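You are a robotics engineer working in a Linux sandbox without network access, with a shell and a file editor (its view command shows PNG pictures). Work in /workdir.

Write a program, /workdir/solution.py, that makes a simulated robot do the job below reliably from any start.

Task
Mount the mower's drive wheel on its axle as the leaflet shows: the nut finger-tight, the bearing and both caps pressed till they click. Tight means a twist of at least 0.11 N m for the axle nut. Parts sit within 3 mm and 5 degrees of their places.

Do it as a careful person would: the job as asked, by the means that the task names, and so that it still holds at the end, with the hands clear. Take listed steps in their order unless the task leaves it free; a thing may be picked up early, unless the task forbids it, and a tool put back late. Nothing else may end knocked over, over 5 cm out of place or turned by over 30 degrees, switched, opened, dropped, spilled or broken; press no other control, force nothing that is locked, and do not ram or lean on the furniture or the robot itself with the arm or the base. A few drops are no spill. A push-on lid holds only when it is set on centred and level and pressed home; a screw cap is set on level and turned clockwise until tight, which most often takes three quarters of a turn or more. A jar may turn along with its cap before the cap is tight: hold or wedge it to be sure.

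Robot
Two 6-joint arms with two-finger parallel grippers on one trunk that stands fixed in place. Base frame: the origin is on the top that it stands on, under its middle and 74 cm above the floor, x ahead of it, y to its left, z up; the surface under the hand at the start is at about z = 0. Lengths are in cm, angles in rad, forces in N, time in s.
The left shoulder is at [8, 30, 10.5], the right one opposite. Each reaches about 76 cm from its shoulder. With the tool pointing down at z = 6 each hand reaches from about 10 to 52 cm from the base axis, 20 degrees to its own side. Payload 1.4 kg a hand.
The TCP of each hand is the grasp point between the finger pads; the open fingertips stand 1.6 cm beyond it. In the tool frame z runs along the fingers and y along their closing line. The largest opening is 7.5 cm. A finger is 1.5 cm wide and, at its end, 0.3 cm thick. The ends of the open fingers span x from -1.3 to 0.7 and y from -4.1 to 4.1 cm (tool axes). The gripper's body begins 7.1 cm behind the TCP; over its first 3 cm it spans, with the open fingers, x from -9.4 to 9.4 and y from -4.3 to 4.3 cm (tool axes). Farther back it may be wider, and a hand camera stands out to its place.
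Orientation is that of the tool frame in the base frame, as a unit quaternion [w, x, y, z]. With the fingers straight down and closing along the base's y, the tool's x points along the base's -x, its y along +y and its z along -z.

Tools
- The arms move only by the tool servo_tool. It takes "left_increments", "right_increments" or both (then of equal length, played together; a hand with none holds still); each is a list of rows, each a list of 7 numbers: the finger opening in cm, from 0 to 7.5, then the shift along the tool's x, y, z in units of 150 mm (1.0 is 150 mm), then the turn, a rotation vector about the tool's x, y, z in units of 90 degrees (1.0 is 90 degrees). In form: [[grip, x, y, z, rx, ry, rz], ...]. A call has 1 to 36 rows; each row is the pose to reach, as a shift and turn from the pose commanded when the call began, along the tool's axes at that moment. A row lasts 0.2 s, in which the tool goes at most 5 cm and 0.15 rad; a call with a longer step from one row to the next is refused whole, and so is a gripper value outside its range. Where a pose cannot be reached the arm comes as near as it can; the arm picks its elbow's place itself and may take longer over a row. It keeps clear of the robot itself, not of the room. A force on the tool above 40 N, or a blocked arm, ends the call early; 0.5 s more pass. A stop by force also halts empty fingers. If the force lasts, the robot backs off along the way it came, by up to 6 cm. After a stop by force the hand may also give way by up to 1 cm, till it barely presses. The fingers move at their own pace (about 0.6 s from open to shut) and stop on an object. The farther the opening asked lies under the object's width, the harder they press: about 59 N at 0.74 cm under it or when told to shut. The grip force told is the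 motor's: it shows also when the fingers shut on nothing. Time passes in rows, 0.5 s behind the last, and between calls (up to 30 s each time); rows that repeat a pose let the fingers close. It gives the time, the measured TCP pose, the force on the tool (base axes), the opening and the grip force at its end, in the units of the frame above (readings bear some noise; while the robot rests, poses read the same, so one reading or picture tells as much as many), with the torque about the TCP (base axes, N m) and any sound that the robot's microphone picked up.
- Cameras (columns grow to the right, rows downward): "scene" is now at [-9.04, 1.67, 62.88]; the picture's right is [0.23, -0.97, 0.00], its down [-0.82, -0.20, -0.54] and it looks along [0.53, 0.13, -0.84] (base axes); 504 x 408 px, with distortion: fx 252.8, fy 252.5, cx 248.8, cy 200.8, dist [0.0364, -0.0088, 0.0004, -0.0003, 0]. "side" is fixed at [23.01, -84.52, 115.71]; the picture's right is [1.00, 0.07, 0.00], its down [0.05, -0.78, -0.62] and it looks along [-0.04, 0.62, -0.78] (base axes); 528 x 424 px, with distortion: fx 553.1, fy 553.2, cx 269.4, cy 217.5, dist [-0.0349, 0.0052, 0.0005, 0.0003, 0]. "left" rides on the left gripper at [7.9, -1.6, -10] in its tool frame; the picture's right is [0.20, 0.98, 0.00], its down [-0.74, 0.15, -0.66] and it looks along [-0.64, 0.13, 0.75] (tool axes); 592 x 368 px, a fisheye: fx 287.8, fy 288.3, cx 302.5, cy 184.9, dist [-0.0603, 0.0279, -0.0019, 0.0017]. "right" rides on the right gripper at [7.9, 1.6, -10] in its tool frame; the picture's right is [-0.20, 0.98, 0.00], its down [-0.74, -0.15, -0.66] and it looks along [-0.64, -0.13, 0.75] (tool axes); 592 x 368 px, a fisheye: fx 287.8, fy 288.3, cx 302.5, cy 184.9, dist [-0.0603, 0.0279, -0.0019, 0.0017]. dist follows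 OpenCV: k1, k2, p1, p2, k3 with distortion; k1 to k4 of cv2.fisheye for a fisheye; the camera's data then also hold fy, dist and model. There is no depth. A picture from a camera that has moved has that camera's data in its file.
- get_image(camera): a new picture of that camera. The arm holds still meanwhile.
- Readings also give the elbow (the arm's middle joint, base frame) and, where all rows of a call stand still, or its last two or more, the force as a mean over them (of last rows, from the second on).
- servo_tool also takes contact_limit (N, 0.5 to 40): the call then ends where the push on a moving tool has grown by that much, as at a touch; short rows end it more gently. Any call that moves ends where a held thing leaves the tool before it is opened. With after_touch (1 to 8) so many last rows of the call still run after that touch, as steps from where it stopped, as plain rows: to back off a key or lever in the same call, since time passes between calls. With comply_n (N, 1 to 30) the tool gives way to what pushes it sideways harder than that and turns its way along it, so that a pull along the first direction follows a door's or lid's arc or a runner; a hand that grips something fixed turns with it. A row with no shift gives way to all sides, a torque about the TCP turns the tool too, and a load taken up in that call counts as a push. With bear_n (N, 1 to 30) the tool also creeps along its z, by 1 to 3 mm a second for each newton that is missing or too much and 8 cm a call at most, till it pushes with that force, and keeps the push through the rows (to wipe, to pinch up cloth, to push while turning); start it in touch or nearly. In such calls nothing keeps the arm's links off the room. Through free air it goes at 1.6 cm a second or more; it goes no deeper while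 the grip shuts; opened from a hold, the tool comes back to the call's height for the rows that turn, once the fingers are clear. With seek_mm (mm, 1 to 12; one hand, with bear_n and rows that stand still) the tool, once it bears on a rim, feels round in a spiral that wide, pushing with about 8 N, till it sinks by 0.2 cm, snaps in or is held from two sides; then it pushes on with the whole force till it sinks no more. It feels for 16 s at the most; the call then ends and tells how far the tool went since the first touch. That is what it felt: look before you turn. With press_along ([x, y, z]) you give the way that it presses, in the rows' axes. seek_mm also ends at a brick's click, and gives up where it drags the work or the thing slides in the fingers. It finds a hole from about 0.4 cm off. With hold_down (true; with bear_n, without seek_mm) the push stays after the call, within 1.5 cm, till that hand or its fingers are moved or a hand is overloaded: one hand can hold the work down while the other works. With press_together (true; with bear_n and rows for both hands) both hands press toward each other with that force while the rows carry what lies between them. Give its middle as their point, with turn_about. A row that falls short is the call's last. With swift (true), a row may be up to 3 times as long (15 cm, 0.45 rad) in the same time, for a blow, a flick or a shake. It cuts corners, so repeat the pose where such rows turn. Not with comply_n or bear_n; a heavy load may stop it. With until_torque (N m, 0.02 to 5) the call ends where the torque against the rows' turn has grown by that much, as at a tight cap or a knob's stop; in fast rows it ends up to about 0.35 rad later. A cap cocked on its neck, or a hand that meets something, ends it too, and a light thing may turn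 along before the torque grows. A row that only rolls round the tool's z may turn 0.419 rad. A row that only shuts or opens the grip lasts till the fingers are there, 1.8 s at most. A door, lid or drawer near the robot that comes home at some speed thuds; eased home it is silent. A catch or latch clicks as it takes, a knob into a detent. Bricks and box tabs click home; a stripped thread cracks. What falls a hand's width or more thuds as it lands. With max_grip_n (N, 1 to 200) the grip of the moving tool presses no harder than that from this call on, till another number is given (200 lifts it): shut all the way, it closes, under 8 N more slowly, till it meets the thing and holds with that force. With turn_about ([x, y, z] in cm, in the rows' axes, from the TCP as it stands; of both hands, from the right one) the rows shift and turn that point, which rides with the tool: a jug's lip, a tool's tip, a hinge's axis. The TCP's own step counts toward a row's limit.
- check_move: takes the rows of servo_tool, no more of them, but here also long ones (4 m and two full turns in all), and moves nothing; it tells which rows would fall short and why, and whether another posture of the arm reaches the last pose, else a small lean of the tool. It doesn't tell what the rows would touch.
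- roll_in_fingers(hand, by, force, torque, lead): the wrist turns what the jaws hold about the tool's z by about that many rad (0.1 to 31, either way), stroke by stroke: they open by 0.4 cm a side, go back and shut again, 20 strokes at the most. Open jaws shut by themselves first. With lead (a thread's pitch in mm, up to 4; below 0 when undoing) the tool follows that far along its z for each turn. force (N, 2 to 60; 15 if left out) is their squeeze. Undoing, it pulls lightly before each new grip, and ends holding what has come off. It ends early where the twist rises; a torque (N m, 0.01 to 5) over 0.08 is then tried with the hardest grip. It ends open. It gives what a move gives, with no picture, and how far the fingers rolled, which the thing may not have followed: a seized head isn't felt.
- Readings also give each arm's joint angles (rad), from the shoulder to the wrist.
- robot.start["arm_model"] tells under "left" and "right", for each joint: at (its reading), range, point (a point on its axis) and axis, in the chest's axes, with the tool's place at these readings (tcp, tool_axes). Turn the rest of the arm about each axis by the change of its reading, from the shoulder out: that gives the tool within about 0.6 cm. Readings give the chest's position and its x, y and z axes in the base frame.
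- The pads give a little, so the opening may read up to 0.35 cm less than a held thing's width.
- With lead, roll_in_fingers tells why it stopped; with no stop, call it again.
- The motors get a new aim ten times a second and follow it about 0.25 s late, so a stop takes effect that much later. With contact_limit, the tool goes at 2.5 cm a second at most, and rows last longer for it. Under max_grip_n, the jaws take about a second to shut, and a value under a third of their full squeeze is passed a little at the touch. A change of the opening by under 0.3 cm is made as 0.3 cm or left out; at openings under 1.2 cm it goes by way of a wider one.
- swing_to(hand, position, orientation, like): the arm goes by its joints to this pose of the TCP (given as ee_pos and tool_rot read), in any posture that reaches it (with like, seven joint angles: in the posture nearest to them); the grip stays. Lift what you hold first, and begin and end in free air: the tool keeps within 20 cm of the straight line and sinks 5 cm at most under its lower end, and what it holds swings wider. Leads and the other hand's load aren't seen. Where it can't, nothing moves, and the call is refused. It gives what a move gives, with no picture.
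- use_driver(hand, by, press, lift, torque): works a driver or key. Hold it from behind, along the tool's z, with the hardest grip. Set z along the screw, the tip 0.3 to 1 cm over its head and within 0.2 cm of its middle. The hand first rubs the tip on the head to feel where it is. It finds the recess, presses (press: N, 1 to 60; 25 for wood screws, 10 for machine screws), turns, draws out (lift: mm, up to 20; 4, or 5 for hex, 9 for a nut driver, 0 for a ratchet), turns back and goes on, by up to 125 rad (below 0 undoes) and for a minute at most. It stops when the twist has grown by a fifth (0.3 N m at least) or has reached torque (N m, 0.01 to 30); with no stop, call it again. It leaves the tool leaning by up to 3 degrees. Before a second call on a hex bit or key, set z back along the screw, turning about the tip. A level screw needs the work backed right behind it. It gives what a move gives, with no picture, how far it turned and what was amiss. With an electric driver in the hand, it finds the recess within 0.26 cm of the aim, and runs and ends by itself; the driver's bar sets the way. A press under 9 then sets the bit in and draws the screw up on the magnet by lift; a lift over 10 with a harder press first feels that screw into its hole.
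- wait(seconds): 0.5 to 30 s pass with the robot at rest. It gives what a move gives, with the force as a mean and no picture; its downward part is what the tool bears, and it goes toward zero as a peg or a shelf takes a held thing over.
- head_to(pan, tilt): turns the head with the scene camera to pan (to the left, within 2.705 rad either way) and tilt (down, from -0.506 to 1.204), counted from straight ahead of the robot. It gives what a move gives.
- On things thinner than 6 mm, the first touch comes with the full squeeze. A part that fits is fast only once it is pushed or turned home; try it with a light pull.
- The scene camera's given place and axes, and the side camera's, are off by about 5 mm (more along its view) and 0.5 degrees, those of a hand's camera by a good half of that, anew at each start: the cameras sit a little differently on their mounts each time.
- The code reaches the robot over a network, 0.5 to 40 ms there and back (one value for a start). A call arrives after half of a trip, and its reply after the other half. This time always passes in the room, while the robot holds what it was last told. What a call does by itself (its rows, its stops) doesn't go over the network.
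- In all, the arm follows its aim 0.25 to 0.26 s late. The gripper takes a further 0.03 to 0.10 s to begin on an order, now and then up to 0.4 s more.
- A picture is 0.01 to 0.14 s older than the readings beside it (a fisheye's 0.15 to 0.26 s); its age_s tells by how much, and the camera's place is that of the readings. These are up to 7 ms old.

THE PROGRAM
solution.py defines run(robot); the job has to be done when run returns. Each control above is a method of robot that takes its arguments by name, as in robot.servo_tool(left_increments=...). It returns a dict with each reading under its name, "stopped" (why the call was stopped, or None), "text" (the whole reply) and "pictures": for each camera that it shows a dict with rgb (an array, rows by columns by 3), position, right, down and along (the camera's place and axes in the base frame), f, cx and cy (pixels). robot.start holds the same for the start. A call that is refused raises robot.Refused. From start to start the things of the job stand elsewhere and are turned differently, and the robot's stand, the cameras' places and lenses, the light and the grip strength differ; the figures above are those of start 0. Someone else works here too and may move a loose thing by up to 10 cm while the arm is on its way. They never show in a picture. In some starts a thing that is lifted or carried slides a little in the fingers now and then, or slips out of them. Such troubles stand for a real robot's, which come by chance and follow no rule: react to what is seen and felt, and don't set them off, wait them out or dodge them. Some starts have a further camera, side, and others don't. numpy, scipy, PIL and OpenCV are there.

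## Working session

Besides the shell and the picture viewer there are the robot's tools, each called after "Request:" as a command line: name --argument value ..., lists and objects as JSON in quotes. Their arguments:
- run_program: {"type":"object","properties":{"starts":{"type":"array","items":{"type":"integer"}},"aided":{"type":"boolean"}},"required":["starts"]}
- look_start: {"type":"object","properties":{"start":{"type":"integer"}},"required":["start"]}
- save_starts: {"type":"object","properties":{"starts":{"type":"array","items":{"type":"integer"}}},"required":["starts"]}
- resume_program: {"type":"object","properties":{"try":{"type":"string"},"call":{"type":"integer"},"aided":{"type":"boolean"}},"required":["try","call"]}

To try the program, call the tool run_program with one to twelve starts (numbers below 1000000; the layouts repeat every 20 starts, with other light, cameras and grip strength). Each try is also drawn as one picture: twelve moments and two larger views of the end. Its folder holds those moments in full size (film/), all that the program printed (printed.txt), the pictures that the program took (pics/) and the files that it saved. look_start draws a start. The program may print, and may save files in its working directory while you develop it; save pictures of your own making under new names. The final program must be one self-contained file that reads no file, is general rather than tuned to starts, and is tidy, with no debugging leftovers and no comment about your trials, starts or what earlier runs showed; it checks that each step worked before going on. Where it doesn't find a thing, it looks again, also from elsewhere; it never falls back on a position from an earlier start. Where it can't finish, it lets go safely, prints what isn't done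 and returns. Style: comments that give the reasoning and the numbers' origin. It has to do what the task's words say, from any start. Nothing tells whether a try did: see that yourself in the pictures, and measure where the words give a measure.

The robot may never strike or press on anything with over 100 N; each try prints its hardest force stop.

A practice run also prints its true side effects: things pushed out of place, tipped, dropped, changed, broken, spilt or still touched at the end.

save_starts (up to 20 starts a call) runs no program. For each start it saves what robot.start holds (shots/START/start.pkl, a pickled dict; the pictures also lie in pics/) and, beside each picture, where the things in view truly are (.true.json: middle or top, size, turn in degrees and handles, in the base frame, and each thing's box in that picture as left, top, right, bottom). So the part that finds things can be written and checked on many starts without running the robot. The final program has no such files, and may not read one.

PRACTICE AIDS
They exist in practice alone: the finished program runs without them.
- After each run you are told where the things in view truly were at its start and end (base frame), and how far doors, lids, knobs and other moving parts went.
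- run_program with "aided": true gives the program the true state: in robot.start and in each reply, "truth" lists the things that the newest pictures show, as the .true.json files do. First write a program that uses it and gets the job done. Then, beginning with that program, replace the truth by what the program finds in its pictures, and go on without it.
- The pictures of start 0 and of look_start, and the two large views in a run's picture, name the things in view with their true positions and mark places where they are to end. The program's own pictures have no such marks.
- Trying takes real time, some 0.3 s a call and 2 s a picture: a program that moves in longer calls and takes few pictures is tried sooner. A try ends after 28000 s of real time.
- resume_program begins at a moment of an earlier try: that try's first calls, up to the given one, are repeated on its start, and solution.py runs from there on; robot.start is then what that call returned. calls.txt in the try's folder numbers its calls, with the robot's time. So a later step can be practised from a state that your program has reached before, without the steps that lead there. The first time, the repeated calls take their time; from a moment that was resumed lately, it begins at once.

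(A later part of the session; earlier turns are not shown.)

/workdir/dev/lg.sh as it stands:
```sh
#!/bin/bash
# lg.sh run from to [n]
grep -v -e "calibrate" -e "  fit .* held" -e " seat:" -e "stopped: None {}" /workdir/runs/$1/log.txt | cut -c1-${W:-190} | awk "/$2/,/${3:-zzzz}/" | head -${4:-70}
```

Request:
run_program --starts '[11,17,19,14,15,16,0,1,3,7,8,13]' --aided true

```text
start 11: the program ran to its end; ended at 1113 s after 582 calls; force stops 0; side effects: none; picture: runs/037_start11/film.png
truly, at the start (base frame, cm): dust shield middle [34.7, -5.1, 0.8], turned -37.0 degrees; pinion gear middle [19.3, 7.9, 0.7], turned 12.0 degrees; drive wheel middle [34.6, 46.5, 2.2], turned -20.0 degrees; pinion cap middle [14.1, -14.6, 0.5], turned -89.0 degrees; wheel bearing middle [45.9, 22.1, 0.6], turned 89.0 degrees; axle nut middle [37.4, -31.9, 0.6], turned 123.0 degrees; hub cap middle [23.7, -23.1, 1.5], turned 162.0 degrees; carburetor middle [35.7, -49.5, 2.6], turned -102.0 degrees; wheel leaflet middle [60.9, 14.9, 13.3], turned -91.0 degrees; hank of rope middle [64.0, -33.0, 4.4], turned -84.0 degrees; insulator block middle [25.7, -49.3, 0.7], turned -82.0 degrees; spacer plate middle [38.5, -60.0, 1.6], turned -90.0 degrees; carburetor gasket middle [32.0, -60.0, 1.5], turned -90.0 degrees; gasket stand middle [32.0, -60.0, 0.7], turned -90.0 degrees; port gasket middle [25.5, -60.0, 1.5], turned -90.0 degrees; paint can middle [61.0, 64.0, 7.9], turned -70.0 degrees
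truly, at the end (base frame, cm): dust shield middle [26.5, 16.1, 3.1], turned -90.0 degrees; pinion gear middle [31.5, 16.0, 3.3], turned -40.0 degrees; drive wheel middle [26.5, 16.0, 4.9], turned -78.0 degrees; pinion cap middle [31.5, 16.0, 4.5], turned -50.0 degrees; wheel bearing middle [26.5, 16.0, 6.7], turned -100.0 degrees; axle nut middle [26.5, 16.0, 8.0], turned 49.0 degrees; hub cap middle [26.5, 16.0, 7.6], turned -127.0 degrees; insulator block middle [25.7, -49.3, 0.7], turned -82.0 degrees; port gasket middle [25.5, -60.0, 1.5], turned -90.0 degrees; carburetor gasket middle [32.0, -60.0, 1.5], turned -90.0 degrees; gasket stand middle [32.0, -60.0, 0.7], turned -90.0 degrees; carburetor middle [35.7, -49.5, 2.6], turned -102.0 degrees; spacer plate middle [38.5, -60.0, 1.6], turned -90.0 degrees
Trouble: the drive wheel is not where it was seen
Trouble: the drive wheel is not where it was seen
The drive wheel is mounted.

start 17: the program ran to its end; ended at 1024 s after 538 calls; force stops 0; side effects: none; picture: runs/037_start17/film.png
truly, at the start (base frame, cm): dust shield middle [29.4, -4.9, 0.8], turned 79.0 degrees; pinion gear middle [19.9, -19.2, 0.7], turned 142.0 degrees; drive wheel middle [29.1, 49.4, 2.2], turned -80.0 degrees; pinion cap middle [40.4, -18.1, 0.5], turned 10.0 degrees; wheel bearing middle [41.9, 12.5, 0.6], turned -81.0 degrees; axle nut middle [13.9, -19.4, 0.6], turned -114.0 degrees; hub cap middle [6.5, 8.4, 1.5], turned -158.0 degrees; hank of rope middle [59.0, -33.0, 4.4], turned -84.0 degrees; wheel leaflet middle [55.9, 15.0, 13.3], turned -90.0 degrees; carburetor middle [30.7, -49.5, 2.6], turned -102.0 degrees; insulator block middle [20.7, -49.3, 0.7], turned -82.0 degrees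; spacer plate middle [33.5, -60.0, 1.6], turned -90.0 degrees; carburetor gasket middle [27.0, -60.0, 1.5], turned -90.0 degrees; gasket stand middle [27.0, -60.0, 0.7], turned -90.0 degrees; paint can middle [56.0, 64.0, 7.9], turned -70.0 degrees
truly, at the end (base frame, cm): dust shield middle [21.5, 16.1, 3.1], turned -90.0 degrees; pinion gear middle [26.5, 16.0, 3.3], turned -151.0 degrees; drive wheel middle [21.5, 16.0, 4.9], turned -170.0 degrees; pinion cap middle [26.5, 16.0, 4.5], turned 159.0 degrees; wheel bearing middle [21.5, 16.0, 6.7], turned -135.0 degrees; axle nut middle [21.5, 16.0, 8.0], turned 99.0 degrees; hub cap middle [21.5, 16.0, 7.6], turned -128.0 degrees; insulator block middle [20.7, -49.3, 0.7], turned -82.0 degrees; port gasket middle [20.5, -60.0, 1.5], turned -90.0 degrees; carburetor gasket middle [27.0, -60.0, 1.5], turned -90.0 degrees; gasket stand middle [27.0, -60.0, 0.7], turned -90.0 degrees; carburetor middle [30.7, -49.5, 2.6], turned -102.0 degrees; spacer plate middle [33.5, -60.0, 1.6], turned -90.0 degrees
Trouble: the left arm was stopped: stopped in row 4 (left hand): the held thing left the tool; the commanded pose is now the measured one
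The drive wheel is mounted.

start 19: the program ran to its end; ended at 887 s after 458 calls; force stops 0; side effects: none; picture: runs/037_start19/film.png
truly, at the start (base frame, cm): dust shield middle [31.2, -10.9, 0.8], turned -60.0 degrees; pinion gear middle [17.4, 0.5, 0.7], turned 73.0 degrees; drive wheel middle [26.4, 45.4, 2.2], turned 130.0 degrees; pinion cap middle [32.9, 4.7, 0.5], turned 175.0 degrees; wheel bearing middle [0.9, -9.8, 0.6], turned 141.0 degrees; axle nut middle [8.9, -5.5, 0.6], turned -29.0 degrees; hub cap middle [34.2, -29.0, 1.5], turned -150.0 degrees; wheel leaflet middle [54.7, 15.3, 13.3], turned -92.0 degrees; hank of rope middle [59.0, -33.0, 4.4], turned -84.0 degrees; carburetor middle [30.7, -49.5, 2.6], turned -102.0 degrees; insulator block middle [20.7, -49.3, 0.7], turned -82.0 degrees; spacer plate middle [33.5, -60.0, 1.6], turned -90.0 degrees; carburetor gasket middle [27.0, -60.0, 1.5], turned -90.0 degrees; gasket stand middle [27.0, -60.0, 0.7], turned -90.0 degrees; paint can middle [56.0, 64.0, 7.9], turned -70.0 degrees
truly, at the end (base frame, cm): dust shield middle [21.5, 16.1, 3.1], turned -91.0 degrees; pinion gear middle [26.5, 16.0, 3.3], turned 135.0 degrees; drive wheel middle [21.5, 16.0, 4.9], turned 60.0 degrees; pinion cap middle [26.5, 16.0, 4.5], turned 146.0 degrees; wheel bearing middle [21.5, 16.0, 6.7], turned 111.0 degrees; axle nut middle [21.5, 16.0, 8.0], turned 160.0 degrees; hub cap middle [21.5, 16.0, 7.6], turned -39.0 degrees; insulator block middle [20.7, -49.3, 0.7], turned -82.0 degrees; port gasket middle [20.5, -60.0, 1.5], turned -90.0 degrees; carburetor gasket middle [27.0, -60.0, 1.5], turned -90.0 degrees; carburetor middle [30.7, -49.5, 2.6], turned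 -102.0 degrees; gasket stand middle [27.0, -60.0, 0.7], turned -90.0 degrees; spacer plate middle [33.5, -60.0, 1.6], turned -90.0 degrees
The drive wheel is mounted.

start 14: the program ran to its end; ended at 1045 s after 539 calls; force stops 0; side effects: none; picture: runs/037_start14/film.png
truly, at the start (base frame, cm): dust shield middle [53.5, -22.0, 0.8], turned -170.0 degrees; pinion gear middle [58.8, -1.7, 0.7], turned 79.0 degrees; drive wheel middle [38.7, 54.1, 2.2], turned -130.0 degrees; pinion cap middle [27.1, -0.3, 0.5], turned -2.0 degrees; wheel bearing middle [49.7, 4.7, 0.6], turned -133.0 degrees; axle nut middle [42.1, -7.7, 0.6], turned -148.0 degrees; hub cap middle [37.7, -29.5, 1.5], turned -163.0 degrees; carburetor middle [40.7, -49.5, 2.6], turned -102.0 degrees; wheel leaflet middle [64.2, 24.0, 13.3], turned -90.0 degrees; insulator block middle [30.7, -49.3, 0.7], turned -82.0 degrees; hank of rope middle [69.0, -33.0, 4.4], turned -84.0 degrees; carburetor gasket middle [37.0, -60.0, 1.5], turned -90.0 degrees; spacer plate middle [43.5, -60.0, 1.6], turned -90.0 degrees; gasket stand middle [37.0, -60.0, 0.7], turned -90.0 degrees; port gasket middle [30.5, -60.0, 1.5], turned -90.0 degrees; paint can middle [66.0, 64.0, 7.9], turned -70.0 degrees
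truly, at the end (base frame, cm): dust shield middle [31.5, 16.1, 3.1], turned -91.0 degrees; pinion gear middle [36.5, 16.0, 3.3], turned 165.0 degrees; drive wheel middle [31.5, 16.0, 4.9], turned 170.0 degrees; pinion cap middle [36.5, 16.0, 4.5], turned 59.0 degrees; wheel bearing middle [31.5, 16.0, 6.7], turned -45.0 degrees; axle nut middle [31.5, 16.0, 8.0], turned 109.0 degrees; hub cap middle [31.5, 16.0, 7.6], turned -73.0 degrees; insulator block middle [30.7, -49.3, 0.7], turned -82.0 degrees; port gasket middle [30.5, -60.0, 1.5], turned -90.0 degrees; carburetor gasket middle [37.0, -60.0, 1.5], turned -90.0 degrees; gasket stand middle [37.0, -60.0, 0.7], turned -90.0 degrees; carburetor middle [40.7, -49.5, 2.6], turned -102.0 degrees; spacer plate middle [43.5, -60.0, 1.6], turned -90.0 degrees
The drive wheel is mounted.

start 15: the program ran to its end; ended at 867 s after 446 calls; force stops 0; side effects: none; picture: runs/037_start15/film.png
truly, at the start (base frame, cm): dust shield middle [42.4, -3.5, 0.8], turned -8.0 degrees; pinion gear middle [35.4, 9.0, 0.7], turned 148.0 degrees; drive wheel middle [24.6, 52.2, 2.2], turned -22.0 degrees; pinion cap middle [26.1, 21.0, 0.5], turned 63.0 degrees; wheel bearing middle [47.9, -21.3, 0.6], turned -58.0 degrees; axle nut middle [22.5, -9.4, 0.6], turned -39.0 degrees; hub cap middle [26.0, 7.6, 1.5], turned 155.0 degrees; carburetor middle [40.7, -39.5, 2.6], turned -102.0 degrees; insulator block middle [30.7, -39.3, 0.7], turned -82.0 degrees; carburetor gasket middle [37.0, -50.0, 1.5], turned -90.0 degrees; spacer plate middle [43.5, -50.0, 1.6], turned -90.0 degrees; gasket stand middle [37.0, -50.0, 0.7], turned -90.0 degrees; port gasket middle [30.5, -50.0, 1.5], turned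 -90.0 degrees; wheel leaflet middle [65.9, 25.0, 13.3], turned -90.0 degrees; hank of rope middle [69.0, -23.0, 4.4], turned -84.0 degrees
truly, at the end (base frame, cm): dust shield middle [31.5, 26.1, 3.1], turned -91.0 degrees; pinion gear middle [36.5, 26.0, 3.3], turned -131.0 degrees; drive wheel middle [31.5, 26.0, 4.9], turned -72.0 degrees; pinion cap middle [36.5, 26.0, 4.5], turned 95.0 degrees; wheel bearing middle [31.5, 26.0, 6.7], turned 52.0 degrees; axle nut middle [31.5, 26.0, 8.0], turned -168.0 degrees; hub cap middle [31.5, 26.0, 7.6], turned -158.0 degrees; port gasket middle [30.5, -50.0, 1.5], turned -90.0 degrees; insulator block middle [30.7, -39.3, 0.7], turned -82.0 degrees; carburetor gasket middle [37.0, -50.0, 1.5], turned -90.0 degrees; gasket stand middle [37.0, -50.0, 0.7], turned -90.0 degrees; carburetor middle [40.7, -39.5, 2.6], turned -102.0 degrees; spacer plate middle [43.5, -50.0, 1.6], turned -90.0 degrees
The drive wheel is mounted.

start 16: the program ran to its end; ended at 855 s after 444 calls; force stops 0; side effects: none; picture: runs/037_start16/film.png
truly, at the start (base frame, cm): dust shield middle [39.1, -5.2, 0.8], turned -120.0 degrees; pinion gear middle [35.7, -21.8, 0.7], turned -75.0 degrees; drive wheel middle [30.9, 46.9, 2.2], turned 114.0 degrees; pinion cap middle [21.3, -19.3, 0.5], turned -153.0 degrees; wheel bearing middle [15.4, -19.1, 0.6], turned 173.0 degrees; axle nut middle [48.3, 20.0, 0.6], turned 135.0 degrees; hub cap middle [11.9, 2.6, 1.5], turned -56.0 degrees; carburetor middle [40.7, -39.5, 2.6], turned -102.0 degrees; insulator block middle [30.7, -39.3, 0.7], turned -82.0 degrees; wheel leaflet middle [62.7, 35.4, 13.3], turned -90.0 degrees; carburetor gasket middle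 [37.0, -50.0, 1.5], turned -90.0 degrees; spacer plate middle [43.5, -50.0, 1.6], turned -90.0 degrees; gasket stand middle [37.0, -50.0, 0.7], turned -90.0 degrees; port gasket middle [30.5, -50.0, 1.5], turned -90.0 degrees; hank of rope middle [69.0, -23.0, 4.4], turned -84.0 degrees
truly, at the end (base frame, cm): dust shield middle [31.5, 26.1, 3.1], turned -91.0 degrees; pinion gear middle [36.5, 26.0, 3.3], turned 77.0 degrees; drive wheel middle [31.5, 26.0, 4.9], turned 74.0 degrees; pinion cap middle [36.5, 26.0, 4.5], turned -73.0 degrees; wheel bearing middle [31.5, 26.0, 6.7], turned -178.0 degrees; axle nut middle [31.5, 26.0, 8.0], turned -110.0 degrees; hub cap middle [31.5, 26.0, 7.6], turned 4.0 degrees; port gasket middle [30.5, -50.0, 1.5], turned -90.0 degrees; insulator block middle [30.7, -39.3, 0.7], turned -82.0 degrees; carburetor gasket middle [37.0, -50.0, 1.5], turned -90.0 degrees; gasket stand middle [37.0, -50.0, 0.7], turned -90.0 degrees; carburetor middle [40.7, -39.5, 2.6], turned -102.0 degrees; spacer plate middle [43.5, -50.0, 1.6], turned -90.0 degrees
The drive wheel is mounted.

start 0: the program ran to its end; ended at 1379 s after 724 calls; force stops 0; side effects: none; picture: runs/037_start0/film.png
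truly, at the start (base frame, cm): dust shield middle [43.4, -21.3, 0.8], turned -85.0 degrees; pinion gear middle [36.3, 16.4, 0.7], turned 13.0 degrees; drive wheel middle [29.0, 44.9, 2.2], turned -28.0 degrees; pinion cap middle [28.9, -14.9, 0.5], turned 43.0 degrees; wheel bearing middle [42.4, 3.8, 0.6], turned 32.0 degrees; axle nut middle [30.4, -35.9, 0.6], turned 153.0 degrees; hub cap middle [11.6, -3.9, 1.5], turned 25.0 degrees; wheel leaflet middle [57.9, 20.5, 13.3], turned -84.0 degrees; carburetor middle [35.7, -49.5, 2.6], turned -102.0 degrees; hank of rope middle [64.0, -33.0, 4.4], turned -84.0 degrees; insulator block middle [25.7, -49.3, 0.7], turned -82.0 degrees; spacer plate middle [38.5, -60.0, 1.6], turned -90.0 degrees; carburetor gasket middle [32.0, -60.0, 1.5], turned -90.0 degrees; gasket stand middle [32.0, -60.0, 0.7], turned -90.0 degrees; port gasket middle [25.5, -60.0, 1.5], turned -90.0 degrees; paint can middle [61.0, 64.0, 7.9], turned -70.0 degrees
truly, at the end (base frame, cm): dust shield middle [26.5, 16.1, 3.1], turned -91.0 degrees; pinion gear middle [26.2, 11.2, 6.2], turned -20.0 degrees; drive wheel middle [26.5, 16.0, 4.9], turned -92.0 degrees; pinion cap middle [31.5, 16.0, 4.5], turned 103.0 degrees; wheel bearing middle [26.5, 16.0, 6.7], turned 78.0 degrees; axle nut middle [26.5, 16.0, 8.0], turned 170.0 degrees; hub cap middle [26.5, 16.0, 7.6], turned 136.0 degrees; insulator block middle [25.7, -49.3, 0.7], turned -82.0 degrees; port gasket middle [25.5, -60.0, 1.5], turned -90.0 degrees; carburetor gasket middle [32.0, -60.0, 1.5], turned -90.0 degrees; gasket stand middle [32.0, -60.0, 0.7], turned -90.0 degrees; carburetor middle [35.7, -49.5, 2.6], turned -102.0 degrees; spacer plate middle [38.5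, -60.0, 1.6], turned -90.0 degrees
Trouble: injected drop
Trouble: the pinion gear is not where it seemed to have fallen
Trouble: injected drop
Trouble: something keeps the left hand from [26.2 13.6  7.5]
Trouble: the fallen axle nut is not gripped: the opening is 0.0 cm
Trouble: injected drop
Trouble: the hub cap is not where it seemed to have fallen
Trouble: the hub cap is not where it seemed to have fallen
The drive wheel is mounted.

start 1: the program ran to its end; ended at 1495 s after 803 calls; force stops 0; side effects: none; picture: runs/037_start1/film.png
truly, at the start (base frame, cm): dust shield middle [32.7, -5.4, 0.8], turned -83.0 degrees; pinion gear middle [45.9, 24.8, 0.7], turned 4.0 degrees; drive wheel middle [24.8, 53.2, 2.2], turned 34.0 degrees; pinion cap middle [23.0, 26.1, 0.5], turned 138.0 degrees; wheel bearing middle [16.9, 17.9, 0.6], turned -138.0 degrees; axle nut middle [13.7, -11.0, 0.6], turned 89.0 degrees; hub cap middle [48.9, -6.4, 1.5], turned -66.0 degrees; carburetor middle [40.7, -39.5, 2.6], turned -102.0 degrees; insulator block middle [30.7, -39.3, 0.7], turned -82.0 degrees; carburetor gasket middle [37.0, -50.0, 1.5], turned -90.0 degrees; spacer plate middle [43.5, -50.0, 1.6], turned -90.0 degrees; wheel leaflet middle [63.1, 34.1, 13.3], turned -80.0 degrees; gasket stand middle [37.0, -50.0, 0.7], turned -90.0 degrees; port gasket middle [30.5, -50.0, 1.5], turned -90.0 degrees; hank of rope middle [69.0, -23.0, 4.4], turned -84.0 degrees
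truly, at the end (base frame, cm): dust shield middle [31.5, 26.1, 3.1], turned -91.0 degrees; pinion gear middle [36.5, 26.0, 3.3], turned -28.0 degrees; drive wheel middle [31.5, 26.0, 4.9], turned -25.0 degrees; pinion cap middle [36.5, 26.0, 4.5], turned 131.0 degrees; wheel bearing middle [31.5, 26.0, 6.7], turned 130.0 degrees; hub cap middle [31.5, 26.0, 7.6], turned 25.0 degrees; port gasket middle [30.5, -50.0, 1.5], turned -90.0 degrees; insulator block middle [30.7, -39.3, 0.7], turned -82.0 degrees; carburetor gasket middle [37.0, -50.0, 1.5], turned -90.0 degrees; gasket stand middle [37.0, -50.0, 0.7], turned -90.0 degrees; carburetor middle [40.7, -39.5, 2.6], turned -102.0 degrees; spacer plate middle [43.5, -50.0, 1.6], turned -90.0 degrees; air cleaner base middle [30.5, -87.0, 0.6], turned -86.0 degrees
Trouble: the pinion gear is not where it was seen
Trouble: injected drop
Trouble: the pinion cap does not stand upright yet
Trouble: injected drop
Trouble: the fallen wheel bearing is not where it was seen
Trouble: injected drop
The drive wheel is mounted.

start 3: the program ran to its end; ended at 1171 s after 533 calls; force stops 0; side effects: none; picture: runs/037_start3/film.png
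truly, at the start (base frame, cm): dust shield middle [35.9, -6.4, 0.8], turned 139.0 degrees; pinion gear middle [20.0, -0.7, 0.7], turned 26.0 degrees; drive wheel middle [37.2, 36.6, 2.2], turned 100.0 degrees; pinion cap middle [25.2, 10.6, 0.5], turned 125.0 degrees; wheel bearing middle [27.0, -22.4, 0.6], turned -172.0 degrees; axle nut middle [26.3, -36.9, 0.6], turned 123.0 degrees; hub cap middle [37.4, -27.9, 1.5], turned 105.0 degrees; carburetor middle [40.7, -49.5, 2.6], turned -102.0 degrees; insulator block middle [30.7, -49.3, 0.7], turned -82.0 degrees; hank of rope middle [69.0, -33.0, 4.4], turned -84.0 degrees; wheel leaflet middle [64.4, 10.0, 13.3], turned -95.0 degrees; carburetor gasket middle [37.0, -60.0, 1.5], turned -90.0 degrees; spacer plate middle [43.5, -60.0, 1.6], turned -90.0 degrees; gasket stand middle [37.0, -60.0, 0.7], turned -90.0 degrees; port gasket middle [30.5, -60.0, 1.5], turned -90.0 degrees; paint can middle [66.0, 64.0, 7.9], turned -70.0 degrees
truly, at the end (base frame, cm): dust shield middle [34.5, 7.8, 3.6], turned -133.0 degrees; pinion gear middle [20.0, -0.7, 0.7], turned 26.0 degrees; drive wheel middle [37.2, 36.6, 2.2], turned 100.0 degrees; pinion cap middle [20.9, 8.8, 0.5], turned 105.0 degrees; wheel bearing middle [27.0, -22.4, 0.6], turned -172.0 degrees; axle nut middle [26.3, -36.9, 0.6], turned 123.0 degrees; hub cap middle [37.4, -27.9, 1.5], turned 105.0 degrees; insulator block middle [30.7, -49.3, 0.7], turned -82.0 degrees; port gasket middle [30.5, -60.0, 1.5], turned -90.0 degrees; carburetor gasket middle [37.0, -60.0, 1.5], turned -90.0 degrees; gasket stand middle [37.0, -60.0, 0.7], turned -90.0 degrees; carburetor middle [40.7, -49.5, 2.6], turned -102.0 degrees; spacer plate middle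 [43.5, -60.0, 1.6], turned -90.0 degrees
Trouble: injected drop
Trouble: the fallen dust shield is not where it was seen
Trouble: the fallen dust shield is not where it was seen
Trouble: the fallen dust shield is not where it was seen
Trouble: the fallen dust shield is not where it was seen
Trouble: the fallen dust shield is not where it was seen
Trouble: the fallen dust shield is not where it was seen
Trouble: the fallen dust shield is not where it was seen
Trouble: the fallen dust shield is not where it was seen
Stopped: no attempt with the dust shield worked
Not mounted: dust shield, pinion gear, pinion cap, drive wheel, wheel bearing, axle nut, hub cap

start 7: the program ran to its end; ended at 1525 s after 805 calls; force stops 0; side effects: none; picture: runs/037_start7/film.png
truly, at the start (base frame, cm): dust shield middle [41.7, -9.4, 0.8], turned -178.0 degrees; pinion gear middle [27.8, -18.7, 0.7], turned 88.0 degrees; drive wheel middle [29.7, 48.0, 2.2], turned 3.0 degrees; pinion cap middle [37.9, 9.9, 0.5], turned 178.0 degrees; wheel bearing middle [20.7, 17.8, 0.6], turned -111.0 degrees; axle nut middle [25.7, -11.7, 0.6], turned 103.0 degrees; hub cap middle [28.2, 2.7, 1.5], turned 162.0 degrees; carburetor middle [40.7, -39.5, 2.6], turned -102.0 degrees; insulator block middle [30.7, -39.3, 0.7], turned -82.0 degrees; carburetor gasket middle [37.0, -50.0, 1.5], turned -90.0 degrees; spacer plate middle [43.5, -50.0, 1.6], turned -90.0 degrees; gasket stand middle [37.0, -50.0, 0.7], turned -90.0 degrees; port gasket middle [30.5, -50.0, 1.5], turned -90.0 degrees; wheel leaflet middle [62.8, 16.0, 13.3], turned -85.0 degrees; hank of rope middle [69.0, -23.0, 4.4], turned -84.0 degrees
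truly, at the end (base frame, cm): dust shield middle [31.5, 26.1, 3.1], turned -90.0 degrees; pinion gear middle [36.5, 26.0, 3.3], turned -167.0 degrees; drive wheel middle [29.7, 48.0, 2.2], turned 3.0 degrees; pinion cap middle [21.1, 8.3, 1.0], turned 43.0 degrees; wheel bearing middle [12.3, 56.9, 0.6], turned 49.0 degrees; axle nut middle [25.7, -11.7, 0.6], turned 103.0 degrees; hub cap middle [28.2, 2.7, 1.5], turned 162.0 degrees; port gasket middle [30.5, -50.0, 1.5], turned -90.0 degrees; insulator block middle [30.7, -39.3, 0.7], turned -82.0 degrees; carburetor gasket middle [37.0, -50.0, 1.5], turned -90.0 degrees; gasket stand middle [37.0, -50.0, 0.7], turned -90.0 degrees; carburetor middle [40.7, -39.5, 2.6], turned -102.0 degrees; spacer plate middle [43.5, -50.0, 1.6], turned -90.0 degrees; air cleaner base middle [30.5, -87.0, 0.6], turned -86.0 degrees
Trouble: injected drop
Trouble: the fallen pinion cap is not where it was seen
Trouble: the pinion cap does not stand upright yet
Trouble: the fallen pinion cap is not where it was seen
Trouble: the pinion cap is not where it seemed to have fallen
Trouble: the fallen pinion cap is not where it was seen
Trouble: the pinion cap is not where it seemed to have fallen
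Trouble: the pinion cap is not where it seemed to have fallen
Trouble: the pinion cap does not stand upright yet
Stopped: no attempt with the pinion cap worked
Not mounted: pinion cap, drive wheel, wheel bearing, axle nut, hub cap

start 8: the program ran to its end; ended at 808 s after 439 calls; force stops 0; side effects: none; picture: runs/037_start8/film.png
truly, at the start (base frame, cm): dust shield middle [33.5, -13.2, 0.8], turned 166.0 degrees; pinion gear middle [54.6, -5.5, 0.7], turned 16.0 degrees; drive wheel middle [34.6, 37.3, 2.2], turned 56.0 degrees; pinion cap middle [25.1, -33.0, 0.5], turned 144.0 degrees; wheel bearing middle [33.7, -1.4, 0.6], turned 179.0 degrees; axle nut middle [45.6, 2.5, 0.6], turned -28.0 degrees; hub cap middle [47.2, -37.8, 1.5], turned -122.0 degrees; carburetor middle [40.7, -49.5, 2.6], turned -102.0 degrees; wheel leaflet middle [63.5, 21.0, 13.3], turned -93.0 degrees; insulator block middle [30.7, -49.3, 0.7], turned -82.0 degrees; hank of rope middle [69.0, -33.0, 4.4], turned -84.0 degrees; carburetor gasket middle [37.0, -60.0, 1.5], turned -90.0 degrees; spacer plate middle [43.5, -60.0, 1.6], turned -90.0 degrees; gasket stand middle [37.0, -60.0, 0.7], turned -90.0 degrees; port gasket middle [30.5, -60.0, 1.5], turned -90.0 degrees; paint can middle [66.0, 64.0, 7.9], turned -70.0 degrees
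truly, at the end (base frame, cm): dust shield middle [31.5, 16.0, 3.2], turned -91.0 degrees; pinion gear middle [36.5, 16.0, 3.5], turned 80.0 degrees; drive wheel middle [32.9, 29.0, 3.6], turned 44.0 degrees; pinion cap middle [36.5, 16.0, 4.7], turned -83.0 degrees; wheel bearing middle [33.7, -1.4, 0.6], turned 179.0 degrees; axle nut middle [45.6, 2.5, 0.6], turned -28.0 degrees; hub cap middle [47.2, -37.8, 1.5], turned -122.0 degrees; insulator block middle [30.7, -49.3, 0.7], turned -82.0 degrees; port gasket middle [30.5, -60.0, 1.5], turned -90.0 degrees; carburetor gasket middle [37.0, -60.0, 1.5], turned -90.0 degrees; gasket stand middle [37.0, -60.0, 0.7], turned -90.0 degrees; carburetor middle [40.7, -49.5, 2.6], turned -102.0 degrees; spacer plate middle [43.5, -60.0, 1.6], turned -90.0 degrees
Trouble: injected drop
Trouble: the fallen drive wheel is not gripped: the opening is 4.62 cm
Trouble: the fallen drive wheel is not gripped: the opening is 4.62 cm
Trouble: the fallen drive wheel is not gripped: the opening is 4.62 cm
Trouble: the fallen drive wheel is not gripped: the opening is 4.62 cm
Trouble: the fallen drive wheel is not gripped: the opening is 4.59 cm
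Trouble: the fallen drive wheel is not gripped: the opening is 4.62 cm
Trouble: the fallen drive wheel is not gripped: the opening is 4.59 cm
Trouble: the fallen drive wheel is not gripped: the opening is 4.59 cm
Stopped: no attempt with the drive wheel worked
Not mounted: drive wheel, wheel bearing, axle nut, hub cap

start 13: the program ran to its end; ended at 1322 s after 780 calls; force stops 0; side effects: none; picture: runs/037_start13/film.png
truly, at the start (base frame, cm): dust shield middle [43.7, -13.4, 0.8], turned -14.0 degrees; pinion gear middle [18.5, -31.8, 0.7], turned 161.0 degrees; drive wheel middle [38.7, 39.6, 2.2], turned -54.0 degrees; pinion cap middle [29.0, -13.8, 0.5], turned -7.0 degrees; wheel bearing middle [34.4, -28.3, 0.6], turned 41.0 degrees; axle nut middle [26.8, -21.7, 0.6], turned 68.0 degrees; hub cap middle [41.6, -27.7, 1.5], turned 107.0 degrees; carburetor middle [40.7, -49.5, 2.6], turned -102.0 degrees; insulator block middle [30.7, -49.3, 0.7], turned -82.0 degrees; wheel leaflet middle [64.8, 16.5, 13.3], turned -89.0 degrees; hank of rope middle [69.0, -33.0, 4.4], turned -84.0 degrees; carburetor gasket middle [37.0, -60.0, 1.5], turned -90.0 degrees; spacer plate middle [43.5, -60.0, 1.6], turned -90.0 degrees; gasket stand middle [37.0, -60.0, 0.7], turned -90.0 degrees; port gasket middle [30.5, -60.0, 1.5], turned -90.0 degrees; paint can middle [66.0, 64.0, 7.9], turned -70.0 degrees
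truly, at the end (base frame, cm): dust shield middle [31.5, 16.1, 3.1], turned -92.0 degrees; pinion gear middle [36.5, 16.0, 3.3], turned 73.0 degrees; drive wheel middle [31.5, 16.0, 4.9], turned -95.0 degrees; pinion cap middle [36.5, 16.0, 4.5], turned 43.0 degrees; wheel bearing middle [31.5, 16.0, 6.7], turned 165.0 degrees; axle nut middle [28.0, 11.9, 6.5], turned -30.0 degrees; hub cap middle [41.6, -27.7, 1.5], turned 107.0 degrees; insulator block middle [30.7, -49.3, 0.7], turned -82.0 degrees; port gasket middle [30.5, -60.0, 1.5], turned -90.0 degrees; carburetor gasket middle [37.0, -60.0, 1.5], turned -90.0 degrees; gasket stand middle [37.0, -60.0, 0.7], turned -90.0 degrees; carburetor middle [40.7, -49.5, 2.6], turned -102.0 degrees; spacer plate middle [43.5, -60.0, 1.6], turned -90.0 degrees
Trouble: injected drop
Trouble: injected drop
Trouble: injected drop
Trouble: the fallen axle nut is not where it was seen
Trouble: the fallen axle nut is not where it was seen
Trouble: the axle nut is not where it seemed to have fallen
Trouble: the axle nut is not where it seemed to have fallen
Trouble: the axle nut is not where it seemed to have fallen
Trouble: the axle nut is not where it seemed to have fallen
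Trouble: the axle nut is not where it seemed to have fallen
Trouble: the axle nut is not where it seemed to have fallen
Stopped: no attempt with the axle nut worked
Not mounted: axle nut, hub cap
```

```bash
cd /workdir && W=170 dev/lg.sh 037_start0 "INJECT DROP pinion" "before_drive" 75
```

```text
[183 349s] INJECT DROP pinion gear [33.4 42.  18.1]
[184 350s]    call servo_tool {} stopped: None {'heard': 'thud'}
[184 350s] TROUBLE pinion gear injected drop
[187 354s]   travel left 63 [[33.4, 42.0, 19.0], [28.1, 16.2, 24.0], [28.1, 16.2, 13.5]]
[189 358s]   seat moved [ 0.02  0.06 -0.05  0.09 -0.    0.06] 127
[189 358s]   fit 51 pic 58 seated pinion gear: share 0.38 seen 1.00 [33.02 15.98  2.53  0.11 -0.   16.43]
[189 358s]   seated [-0.11 -0.26 -0.    0.02  0.02 16.25]
[190 358s]   travel left 0 [[28.1, 16.2, 13.5]]
[192 361s]   change 0.5400713652319001 [26.809 20.373  2.481]
[192 361s] WHERE pinion gear [26.8 20.4  2.5]
[192 361s] TRUTH pinion gear [32.9, 42.3, 3.5] 41.0 0 [2.8, 4.2]
[192 361s]   travel left 9 [[28.1, 16.2, 13.5], [26.8, 20.4, 13.9], [26.8, 20.4, 13.9]]
[194 366s]   travel left 16 [[26.8, 20.4, 10.9]]
[197 373s]   travel left 9 [[26.8, 20.4, 10.9]]
[199 377s]   fit 52 pic 61 lying pinion gear 4: share 0.57 seen 1.00 [ 25.05  23.2    3.93  59.95  78.37 -56.72]
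[199 377s]   fit 53 pic 62 lying pinion gear -7: share 0.43 seen 1.00 [ 25.14  23.01   3.95  54.99  76.9  -55.3 ]
[199 377s]   fit 54 pic 63 lying pinion gear 1: share 0.50 seen 1.00 [ 25.09  22.92   3.95  57.29  71.77 -61.14]
[199 377s] TRUTH pinion gear [32.9, 42.3, 3.5] 41.0 0 [2.8, 4.2]
[199 377s] TROUBLE pinion gear the pinion gear is not where it seemed to have fallen
[202 384s]   travel left 9 [[26.8, 20.5, 12.0], [28.1, 16.2, 13.5], [28.1, 16.2, 13.5]]
[204 386s]   seat moved [-0.06 -0.05 -0.02  0.18  0.02 -0.17] 124
[204 386s]   fit 56 pic 64 seated pinion gear: share 0.57 seen 1.00 [32.85 15.67  2.53  0.21  0.02 20.54]
[204 386s]   seated [-0.2  -0.44 -0.03  0.02  0.03 20.59]
[204 386s] == saved before_pinion_cap at call 204 real 641
[204 386s] TRUTH pinion cap [28.9, -14.9, 0.5] 43.0 0 [0.0, 1.0]
[205 386s] choose pinion cap 9 left True lean 16
[205 386s]   travel left 40 [[28.1, 16.2, 13.5], [30.4, -15.5, 5.7], [30.4, -15.5, 5.7]]
[207 391s]   fit 57 pic 65 pinion cap: share 0.97 seen 1.00 [ 30.65 -14.7   -0.13   0.04  -0.02   0.  ]
[208 391s] choose pinion cap 8 left True lean 16
[208 391s]   travel left 4 [[30.4, -14.3, 4.3]]
[212 397s]   settled 1 [-0.11 -0.06 -0.1   0.36 -0.07 -0.05] lag [  3.1 -31.6  28.6 -13.1 -13.6   1.3]
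[213 397s]   fit 58 pic 66 pinion cap: share 0.82 seen 1.00 [ 30.81 -14.8   -0.15   0.03   0.03   0.03]
[219 403s]   settled 4 [-0.17 -0.02 -0.21 -0.03 -0.22 -0.16] lag [  4.1   5.8   8.4  -0.3 -16.4   6.7]
[221 405s]   load moved [-0.02  0.01 -0.08  0.13  0.09 -0.  ] opening 1.75
[223 407s]   load moved [ 0.01  0.02  0.01 -0.25 -0.1  -0.  ] opening 1.75
[223 407s]   travel left 43 [[32.6, 16.1, 8.3]]
[225 412s]   load moved [-0.   -0.   -0.01 -0.16  0.09 -0.  ] opening 1.75
[225 412s]   seat moved [0.1  0.18 0.02 0.27 0.   0.22] 123
[226 413s]   lower 2.09 at [ 0.06 -0.31  2.32 -0.32 -0.39 -0.09] F [0.7, -2.3, 1.4]
[227 415s]   lower 1.64 at [ 0.09 -0.03  1.61 -0.08 -0.37 -0.07] F [1.6, -2.4, 0.8]
[228 416s]   lower 1.29 at [ 0.08 -0.03  1.37 -0.07 -0.37 -0.07] F [1.1, -0.9, 0.8]
[229 416s]   load moved [ 0.    0.01  0.01 -0.1  -0.2  -0.  ] opening 1.75
[229 416s]   seat moved [ 0.07  0.14 -0.01  0.32  0.02  0.27] 123
[230 417s]   lower 0.99 at [ 0.06 -0.09  1.19 -0.44 -0.39 -0.04] F [0.6, -0.4, 1.2]
[231 418s]   lower 0.74 at [ 0.07 -0.06  0.88 -0.18 -0.37 -0.02] F [-0.8, -0.9, 1.3]
[232 419s]   lower 0.39 at [-0.05 -0.04  0.51 -0.34  0.35 -0.01] F [-0.1, -0.8, 2.0]
[233 420s]   lower -0.01 at [-0.04  0.    0.15 -0.34  0.35 -0.01] F [-0.4, -0.5, 2.1]
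[234 421s]   lower -0.51 at [-0.02 -0.01  0.   -0.46  0.55  0.07] F [1.3, -1.8, 6.5]
[235 422s]   lower -0.60 at [-0.04 -0.01  0.   -0.46  0.55  0.07] F [1.1, -1.8, 7.7]
[236 424s]   press 10 [32.66 16.3   5.73 -0.01  2.87  0.  ] F [-2.7, 0.3, 9.1] [-0.02, -0.11, -0.01] clicks 0
[237 426s]    call servo_tool {} stopped: None {'heard': 'snap'}
[237 426s]   press 16 [32.58 16.34  5.63 -0.01  2.88  0.01] F [-0.1, -0.2, 14.1] [-0.04, -0.13, 0.01] clicks 1
[240 432s]   travel left 9 [[32.6, 16.3, 12.0], [28.1, 16.2, 13.5], [28.1, 16.2, 13.5]]
[242 436s]   seat moved [-0.07 -0.05  0.01  0.17  0.08 -0.16] 128
[242 436s]   fit 66 pic 71 seated pinion cap: share 0.97 seen 1.00 [33.08 16.11  3.91  0.19  0.1  -0.08]
[242 436s]   seated [ 0.03  0.   -0.09  0.02  0.02  0.  ]
[242 436s] == saved before_drive_wheel at call 242 real 689
```

```bash
cd /workdir && grep -h "seated [a-z ]*: share" runs/03[2-7]*/log.txt | sed -E 's/.*seated ([a-z ]+): share ([0-9.]+).*/\1,\2/' | sort | awk -F, '{a[$1]=a[$1]" "$2} END{for(k in a) print k":"a[k]}'; echo; for r in 0 1 7 13; do echo == $r; grep -E "INJECT|WHERE|TRUTH|TROUBLE|lying|choose fallen|pic [0-9]+ fallen" runs/037_start$r/log.txt | awk '/INJECT/{f=1} f' | cut -c1-150 | awk '!(/TRUTH/ && s[$3$4$5$6$7$8$9]++)' > /tmp/r$r.txt; wc -l /tmp/r$r.txt; done; sed -n 8,70p /tmp/r0.txt
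```

```text
wheel bearing: 0.31 0.40 0.73 0.73 0.75 0.75 0.76 0.76 0.77 0.77 0.77 0.77 0.77 0.78 0.78 0.79 0.80 0.82 0.83 0.83 0.83 0.84 0.85 0.85 0.87 0.87
hub cap: 0.02 0.05 0.12 0.81 0.84 0.86 0.86 0.88 0.88 0.88 0.88 0.88 0.88 0.88 0.88 0.88 0.88 0.91 0.91 0.91 0.91 0.92 0.92 0.92 0.94
dust shield: 0.05 0.11 0.11 0.12 0.13 0.13 0.15 0.23 0.76 0.76 0.76 0.77 0.78 0.78 0.79 0.79 0.79 0.79 0.79 0.79 0.79 0.80 0.80 0.80 0.81 0.81 0.81 0.81 0.81 0.81 0.81 0.81 0.84 0.85 0.85 0.87
drive wheel: 0.21 0.21 0.21 0.23 0.24 0.24 0.24 0.27 0.27 0.81 0.83 0.84 0.84 0.84 0.85 0.86 0.86 0.86 0.86 0.86 0.87 0.87 0.87 0.87 0.87 0.87 0.88 0.88 0.88 0.89 0.90 0.90 0.90 0.90
pinion gear: 0.38 0.38 0.47 0.57 0.79 0.81 0.81 0.81 0.81 0.81 0.83 0.83 0.83 0.83 0.84 0.84 0.85 0.85 0.85 0.85 0.86 0.86 0.86 0.88 0.88 0.88 0.88 0.89 0.89 0.90 0.91
axle nut: 0.31 0.35 0.38 0.38 0.38 0.40 0.40 0.40 0.40 0.42 0.48 0.50 0.50 0.85 0.88 0.88 0.88 0.90 0.90 0.92 0.92 0.92 0.92 0.92 0.92 0.94 0.94 0.94 0.94 0.96 0.96 0.98 0.98 0.98 1.00
pinion cap: 0.13 0.18 0.24 0.29 0.29 0.29 0.32 0.39 0.87 0.92 0.92 0.92 0.95 0.95 0.95 0.95 0.97 0.97 0.97 0.97 0.97 0.97 0.97 0.97 0.97 1.00 1.00 1.00 1.00 1.00 1.00 1.00 1.00 1.00 1.00

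== 0
68 /tmp/r0.txt
== 1
90 /tmp/r1.txt
== 7
146 /tmp/r7.txt
== 13
75 /tmp/r13.txt
[199 377s] TROUBLE pinion gear the pinion gear is not where it seemed to have fallen
[204 386s] TRUTH pinion cap [28.9, -14.9, 0.5] 43.0 0 [0.0, 1.0]
[242 436s] TRUTH drive wheel [29.0, 44.9, 2.2] -28.0 0 [0.0, 4.4]
[275 482s] TRUTH wheel bearing [42.4, 3.8, 0.6] 32.0 0 [0.0, 1.2]
[315 538s] TRUTH axle nut [30.4, -35.9, 0.6] 153.0 0 [0.0, 1.2]
[341 586s] TRUTH axle nut [10.5, 5.7, 0.6] -99.0 0 [0.0, 1.2]
[362 615s] INJECT DROP axle nut [26.1 13.4 12.7]
[363 616s] TROUBLE axle nut injected drop
[371 627s] WHERE axle nut [26.  13.5  5.6]
[371 627s] TRUTH axle nut [24.5, 13.2, 6.4] 25.0 17 [5.4, 7.4]
[378 642s]   fit 98 pic 98 lying axle nut 28: share 0.88 seen 1.00 [  26.39   13.68    5.45   16.57   14.17 -155.3 ]
[378 642s]   fit 99 pic 99 lying axle nut 22: share 0.85 seen 1.00 [  26.15   13.25    5.43   11.87   14.5  -155.61]
[378 642s]   fit 100 pic 100 lying axle nut 24: share 0.90 seen 1.00 [  26.37   13.51    5.64   16.08   13.81 -155.39]
[379 642s] choose fallen axle nut 44 left False lean 0
[381 652s]   fit 101 pic 101 fallen axle nut: share 0.83 seen 1.00 [  26.2    13.58   -0.06    0.14    0.09 -125.98]
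[382 652s] choose fallen axle nut 45 left False lean 0
[385 657s]   fit 102 pic 102 fallen axle nut: share 0.83 seen 1.00 [  26.21   13.57   -0.04    0.21    0.05 -124.57]
[391 664s] TROUBLE axle nut something keeps the left hand from [26.2 13.6  7.5]
[399 676s] WHERE axle nut [26.  13.5  5.6]
[406 691s]   fit 105 pic 106 lying axle nut 27: share 0.85 seen 1.00 [  26.39   13.69    5.48   15.69   15.2  -155.5 ]
[406 691s]   fit 106 pic 107 lying axle nut 20: share 0.75 seen 1.00 [  26.19   13.2     5.38   14.88   12.57 -155.62]
[406 691s]   fit 107 pic 108 lying axle nut 28: share 0.98 seen 1.00 [  26.38   13.51    5.6    15.62   15.63 -156.95]
[407 691s] choose fallen axle nut 41 left False lean 0
[409 701s]   fit 108 pic 109 fallen axle nut: share 0.75 seen 1.00 [  26.12   13.17    0.08    0.06   -0.13 -124.84]
[410 701s] choose fallen axle nut 27 left False lean 16
[414 712s]   fit 109 pic 110 fallen axle nut: share 0.71 seen 1.00 [  26.31   13.61    0.08    0.1     0.14 -122.88]
[422 720s] TRUTH axle nut [26.0, 12.5, 6.1] 29.0 0 [5.5, 6.7]
[422 720s] TROUBLE axle nut the fallen axle nut is not gripped: the opening is 0.0 cm
[430 732s] WHERE axle nut [27.5 12.   5.6]
[430 732s] TRUTH axle nut [26.5, 12.4, 6.1] 33.0 0 [5.5, 6.7]
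[437 747s]   fit 112 pic 115 lying axle nut 26: share 0.92 seen 1.00 [28.15 12.65  5.51 -1.33 -2.55 97.47]
[437 747s]   fit 113 pic 116 lying axle nut 18: share 0.83 seen 1.00 [28.11 12.48  5.42 -0.79  1.92 95.36]
[437 747s]   fit 114 pic 117 lying axle nut 24: share 0.90 seen 1.00 [28.19 12.71  5.52 -0.52 -2.21 96.5 ]
[438 747s] choose fallen axle nut 28 right False lean 24
[442 766s]   fit 115 pic 118 fallen axle nut: share 0.85 seen 1.00 [  28.12   12.45    0.11   -0.08   -0.11 -161.24]
[443 766s] choose fallen axle nut 35 right False lean 24
[447 772s]   fit 116 pic 119 fallen axle nut: share 0.71 seen 1.00 [  28.1    12.36    0.14   -0.18    0.03 -163.05]
[462 792s] WHERE axle nut [12.  9.  0.]
[462 792s] TRUTH axle nut [10.0, 9.1, 0.6] -5.0 0 [0.0, 1.2]
[471 817s]   fit 120 pic 123 lying axle nut 31: share 0.98 seen 1.00 [11.75  9.22 -0.13  1.59 -2.52 -2.32]
[471 817s]   fit 121 pic 124 lying axle nut 23: share 0.92 seen 1.00 [11.84  9.2   0.05  0.42 -0.51 -3.24]
[471 817s]   fit 122 pic 125 lying axle nut 23: share 0.96 seen 1.00 [11.79  9.31  0.11  1.01 -0.44 -1.72]
[597 1195s] TRUTH hub cap [11.6, -3.9, 1.5] 25.0 0 [0.0, 2.9]
[614 1215s] INJECT DROP hub cap [18.4  6.4 12.8]
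[615 1216s] TROUBLE hub cap injected drop
[623 1224s] WHERE hub cap [20.9  9.2  7.1]
[623 1224s] TRUTH hub cap [16.7, 6.8, 1.5] 35.0 0 [0.0, 2.9]
[630 1238s]   fit 139 pic 140 lying hub cap -8: share 0.25 seen 1.00 [ 17.83   9.09   9.53  33.32  83.69 -34.38]
[630 1238s]   fit 140 pic 141 lying hub cap -2: share 0.43 seen 1.00 [ 18.04  10.42   9.57  42.69  86.3  -40.58]
[630 1238s]   fit 141 pic 142 lying hub cap -10: share 0.35 seen 1.00 [ 17.76   9.07   9.61  37.48  86.36 -36.14]
[630 1238s] TROUBLE hub cap the hub cap is not where it seemed to have fallen
[638 1247s] WHERE hub cap [20.7  9.5  7.1]
[645 1261s]   fit 144 pic 146 lying hub cap -6: share 0.20 seen 1.00 [ 18.8    8.19   9.58 -61.92  68.3   67.2 ]
[645 1261s]   fit 145 pic 147 lying hub cap -8: share 0.26 seen 1.00 [ 20.68   9.63   9.6  -66.05  69.89  67.47]
[645 1261s]   fit 146 pic 148 lying hub cap -8: share 0.35 seen 1.00 [ 18.97   6.39   9.56 -68.25  68.33  69.87]
[645 1261s] TROUBLE hub cap the hub cap is not where it seemed to have fallen
[657 1277s] WHERE hub cap [19.2  7.3  0. ]
[664 1293s]   fit 149 pic 154 lying hub cap 33: share 0.94 seen 1.00 [18.39  6.89 -0.22 -0.48  1.39  0.91]
[664 1293s]   fit 150 pic 155 lying hub cap 14: share 0.70 seen 1.00 [18.3   6.9  -0.24  1.3  -1.2  -1.  ]
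[664 1293s]   fit 151 pic 156 lying hub cap 28: share 0.96 seen 1.00 [18.49  6.96 -0.19  1.55  0.6  -2.73]
[688 1331s] TRUTH hub cap [31.7, 35.9, 1.5] 175.0 0 [0.0, 2.9]
```

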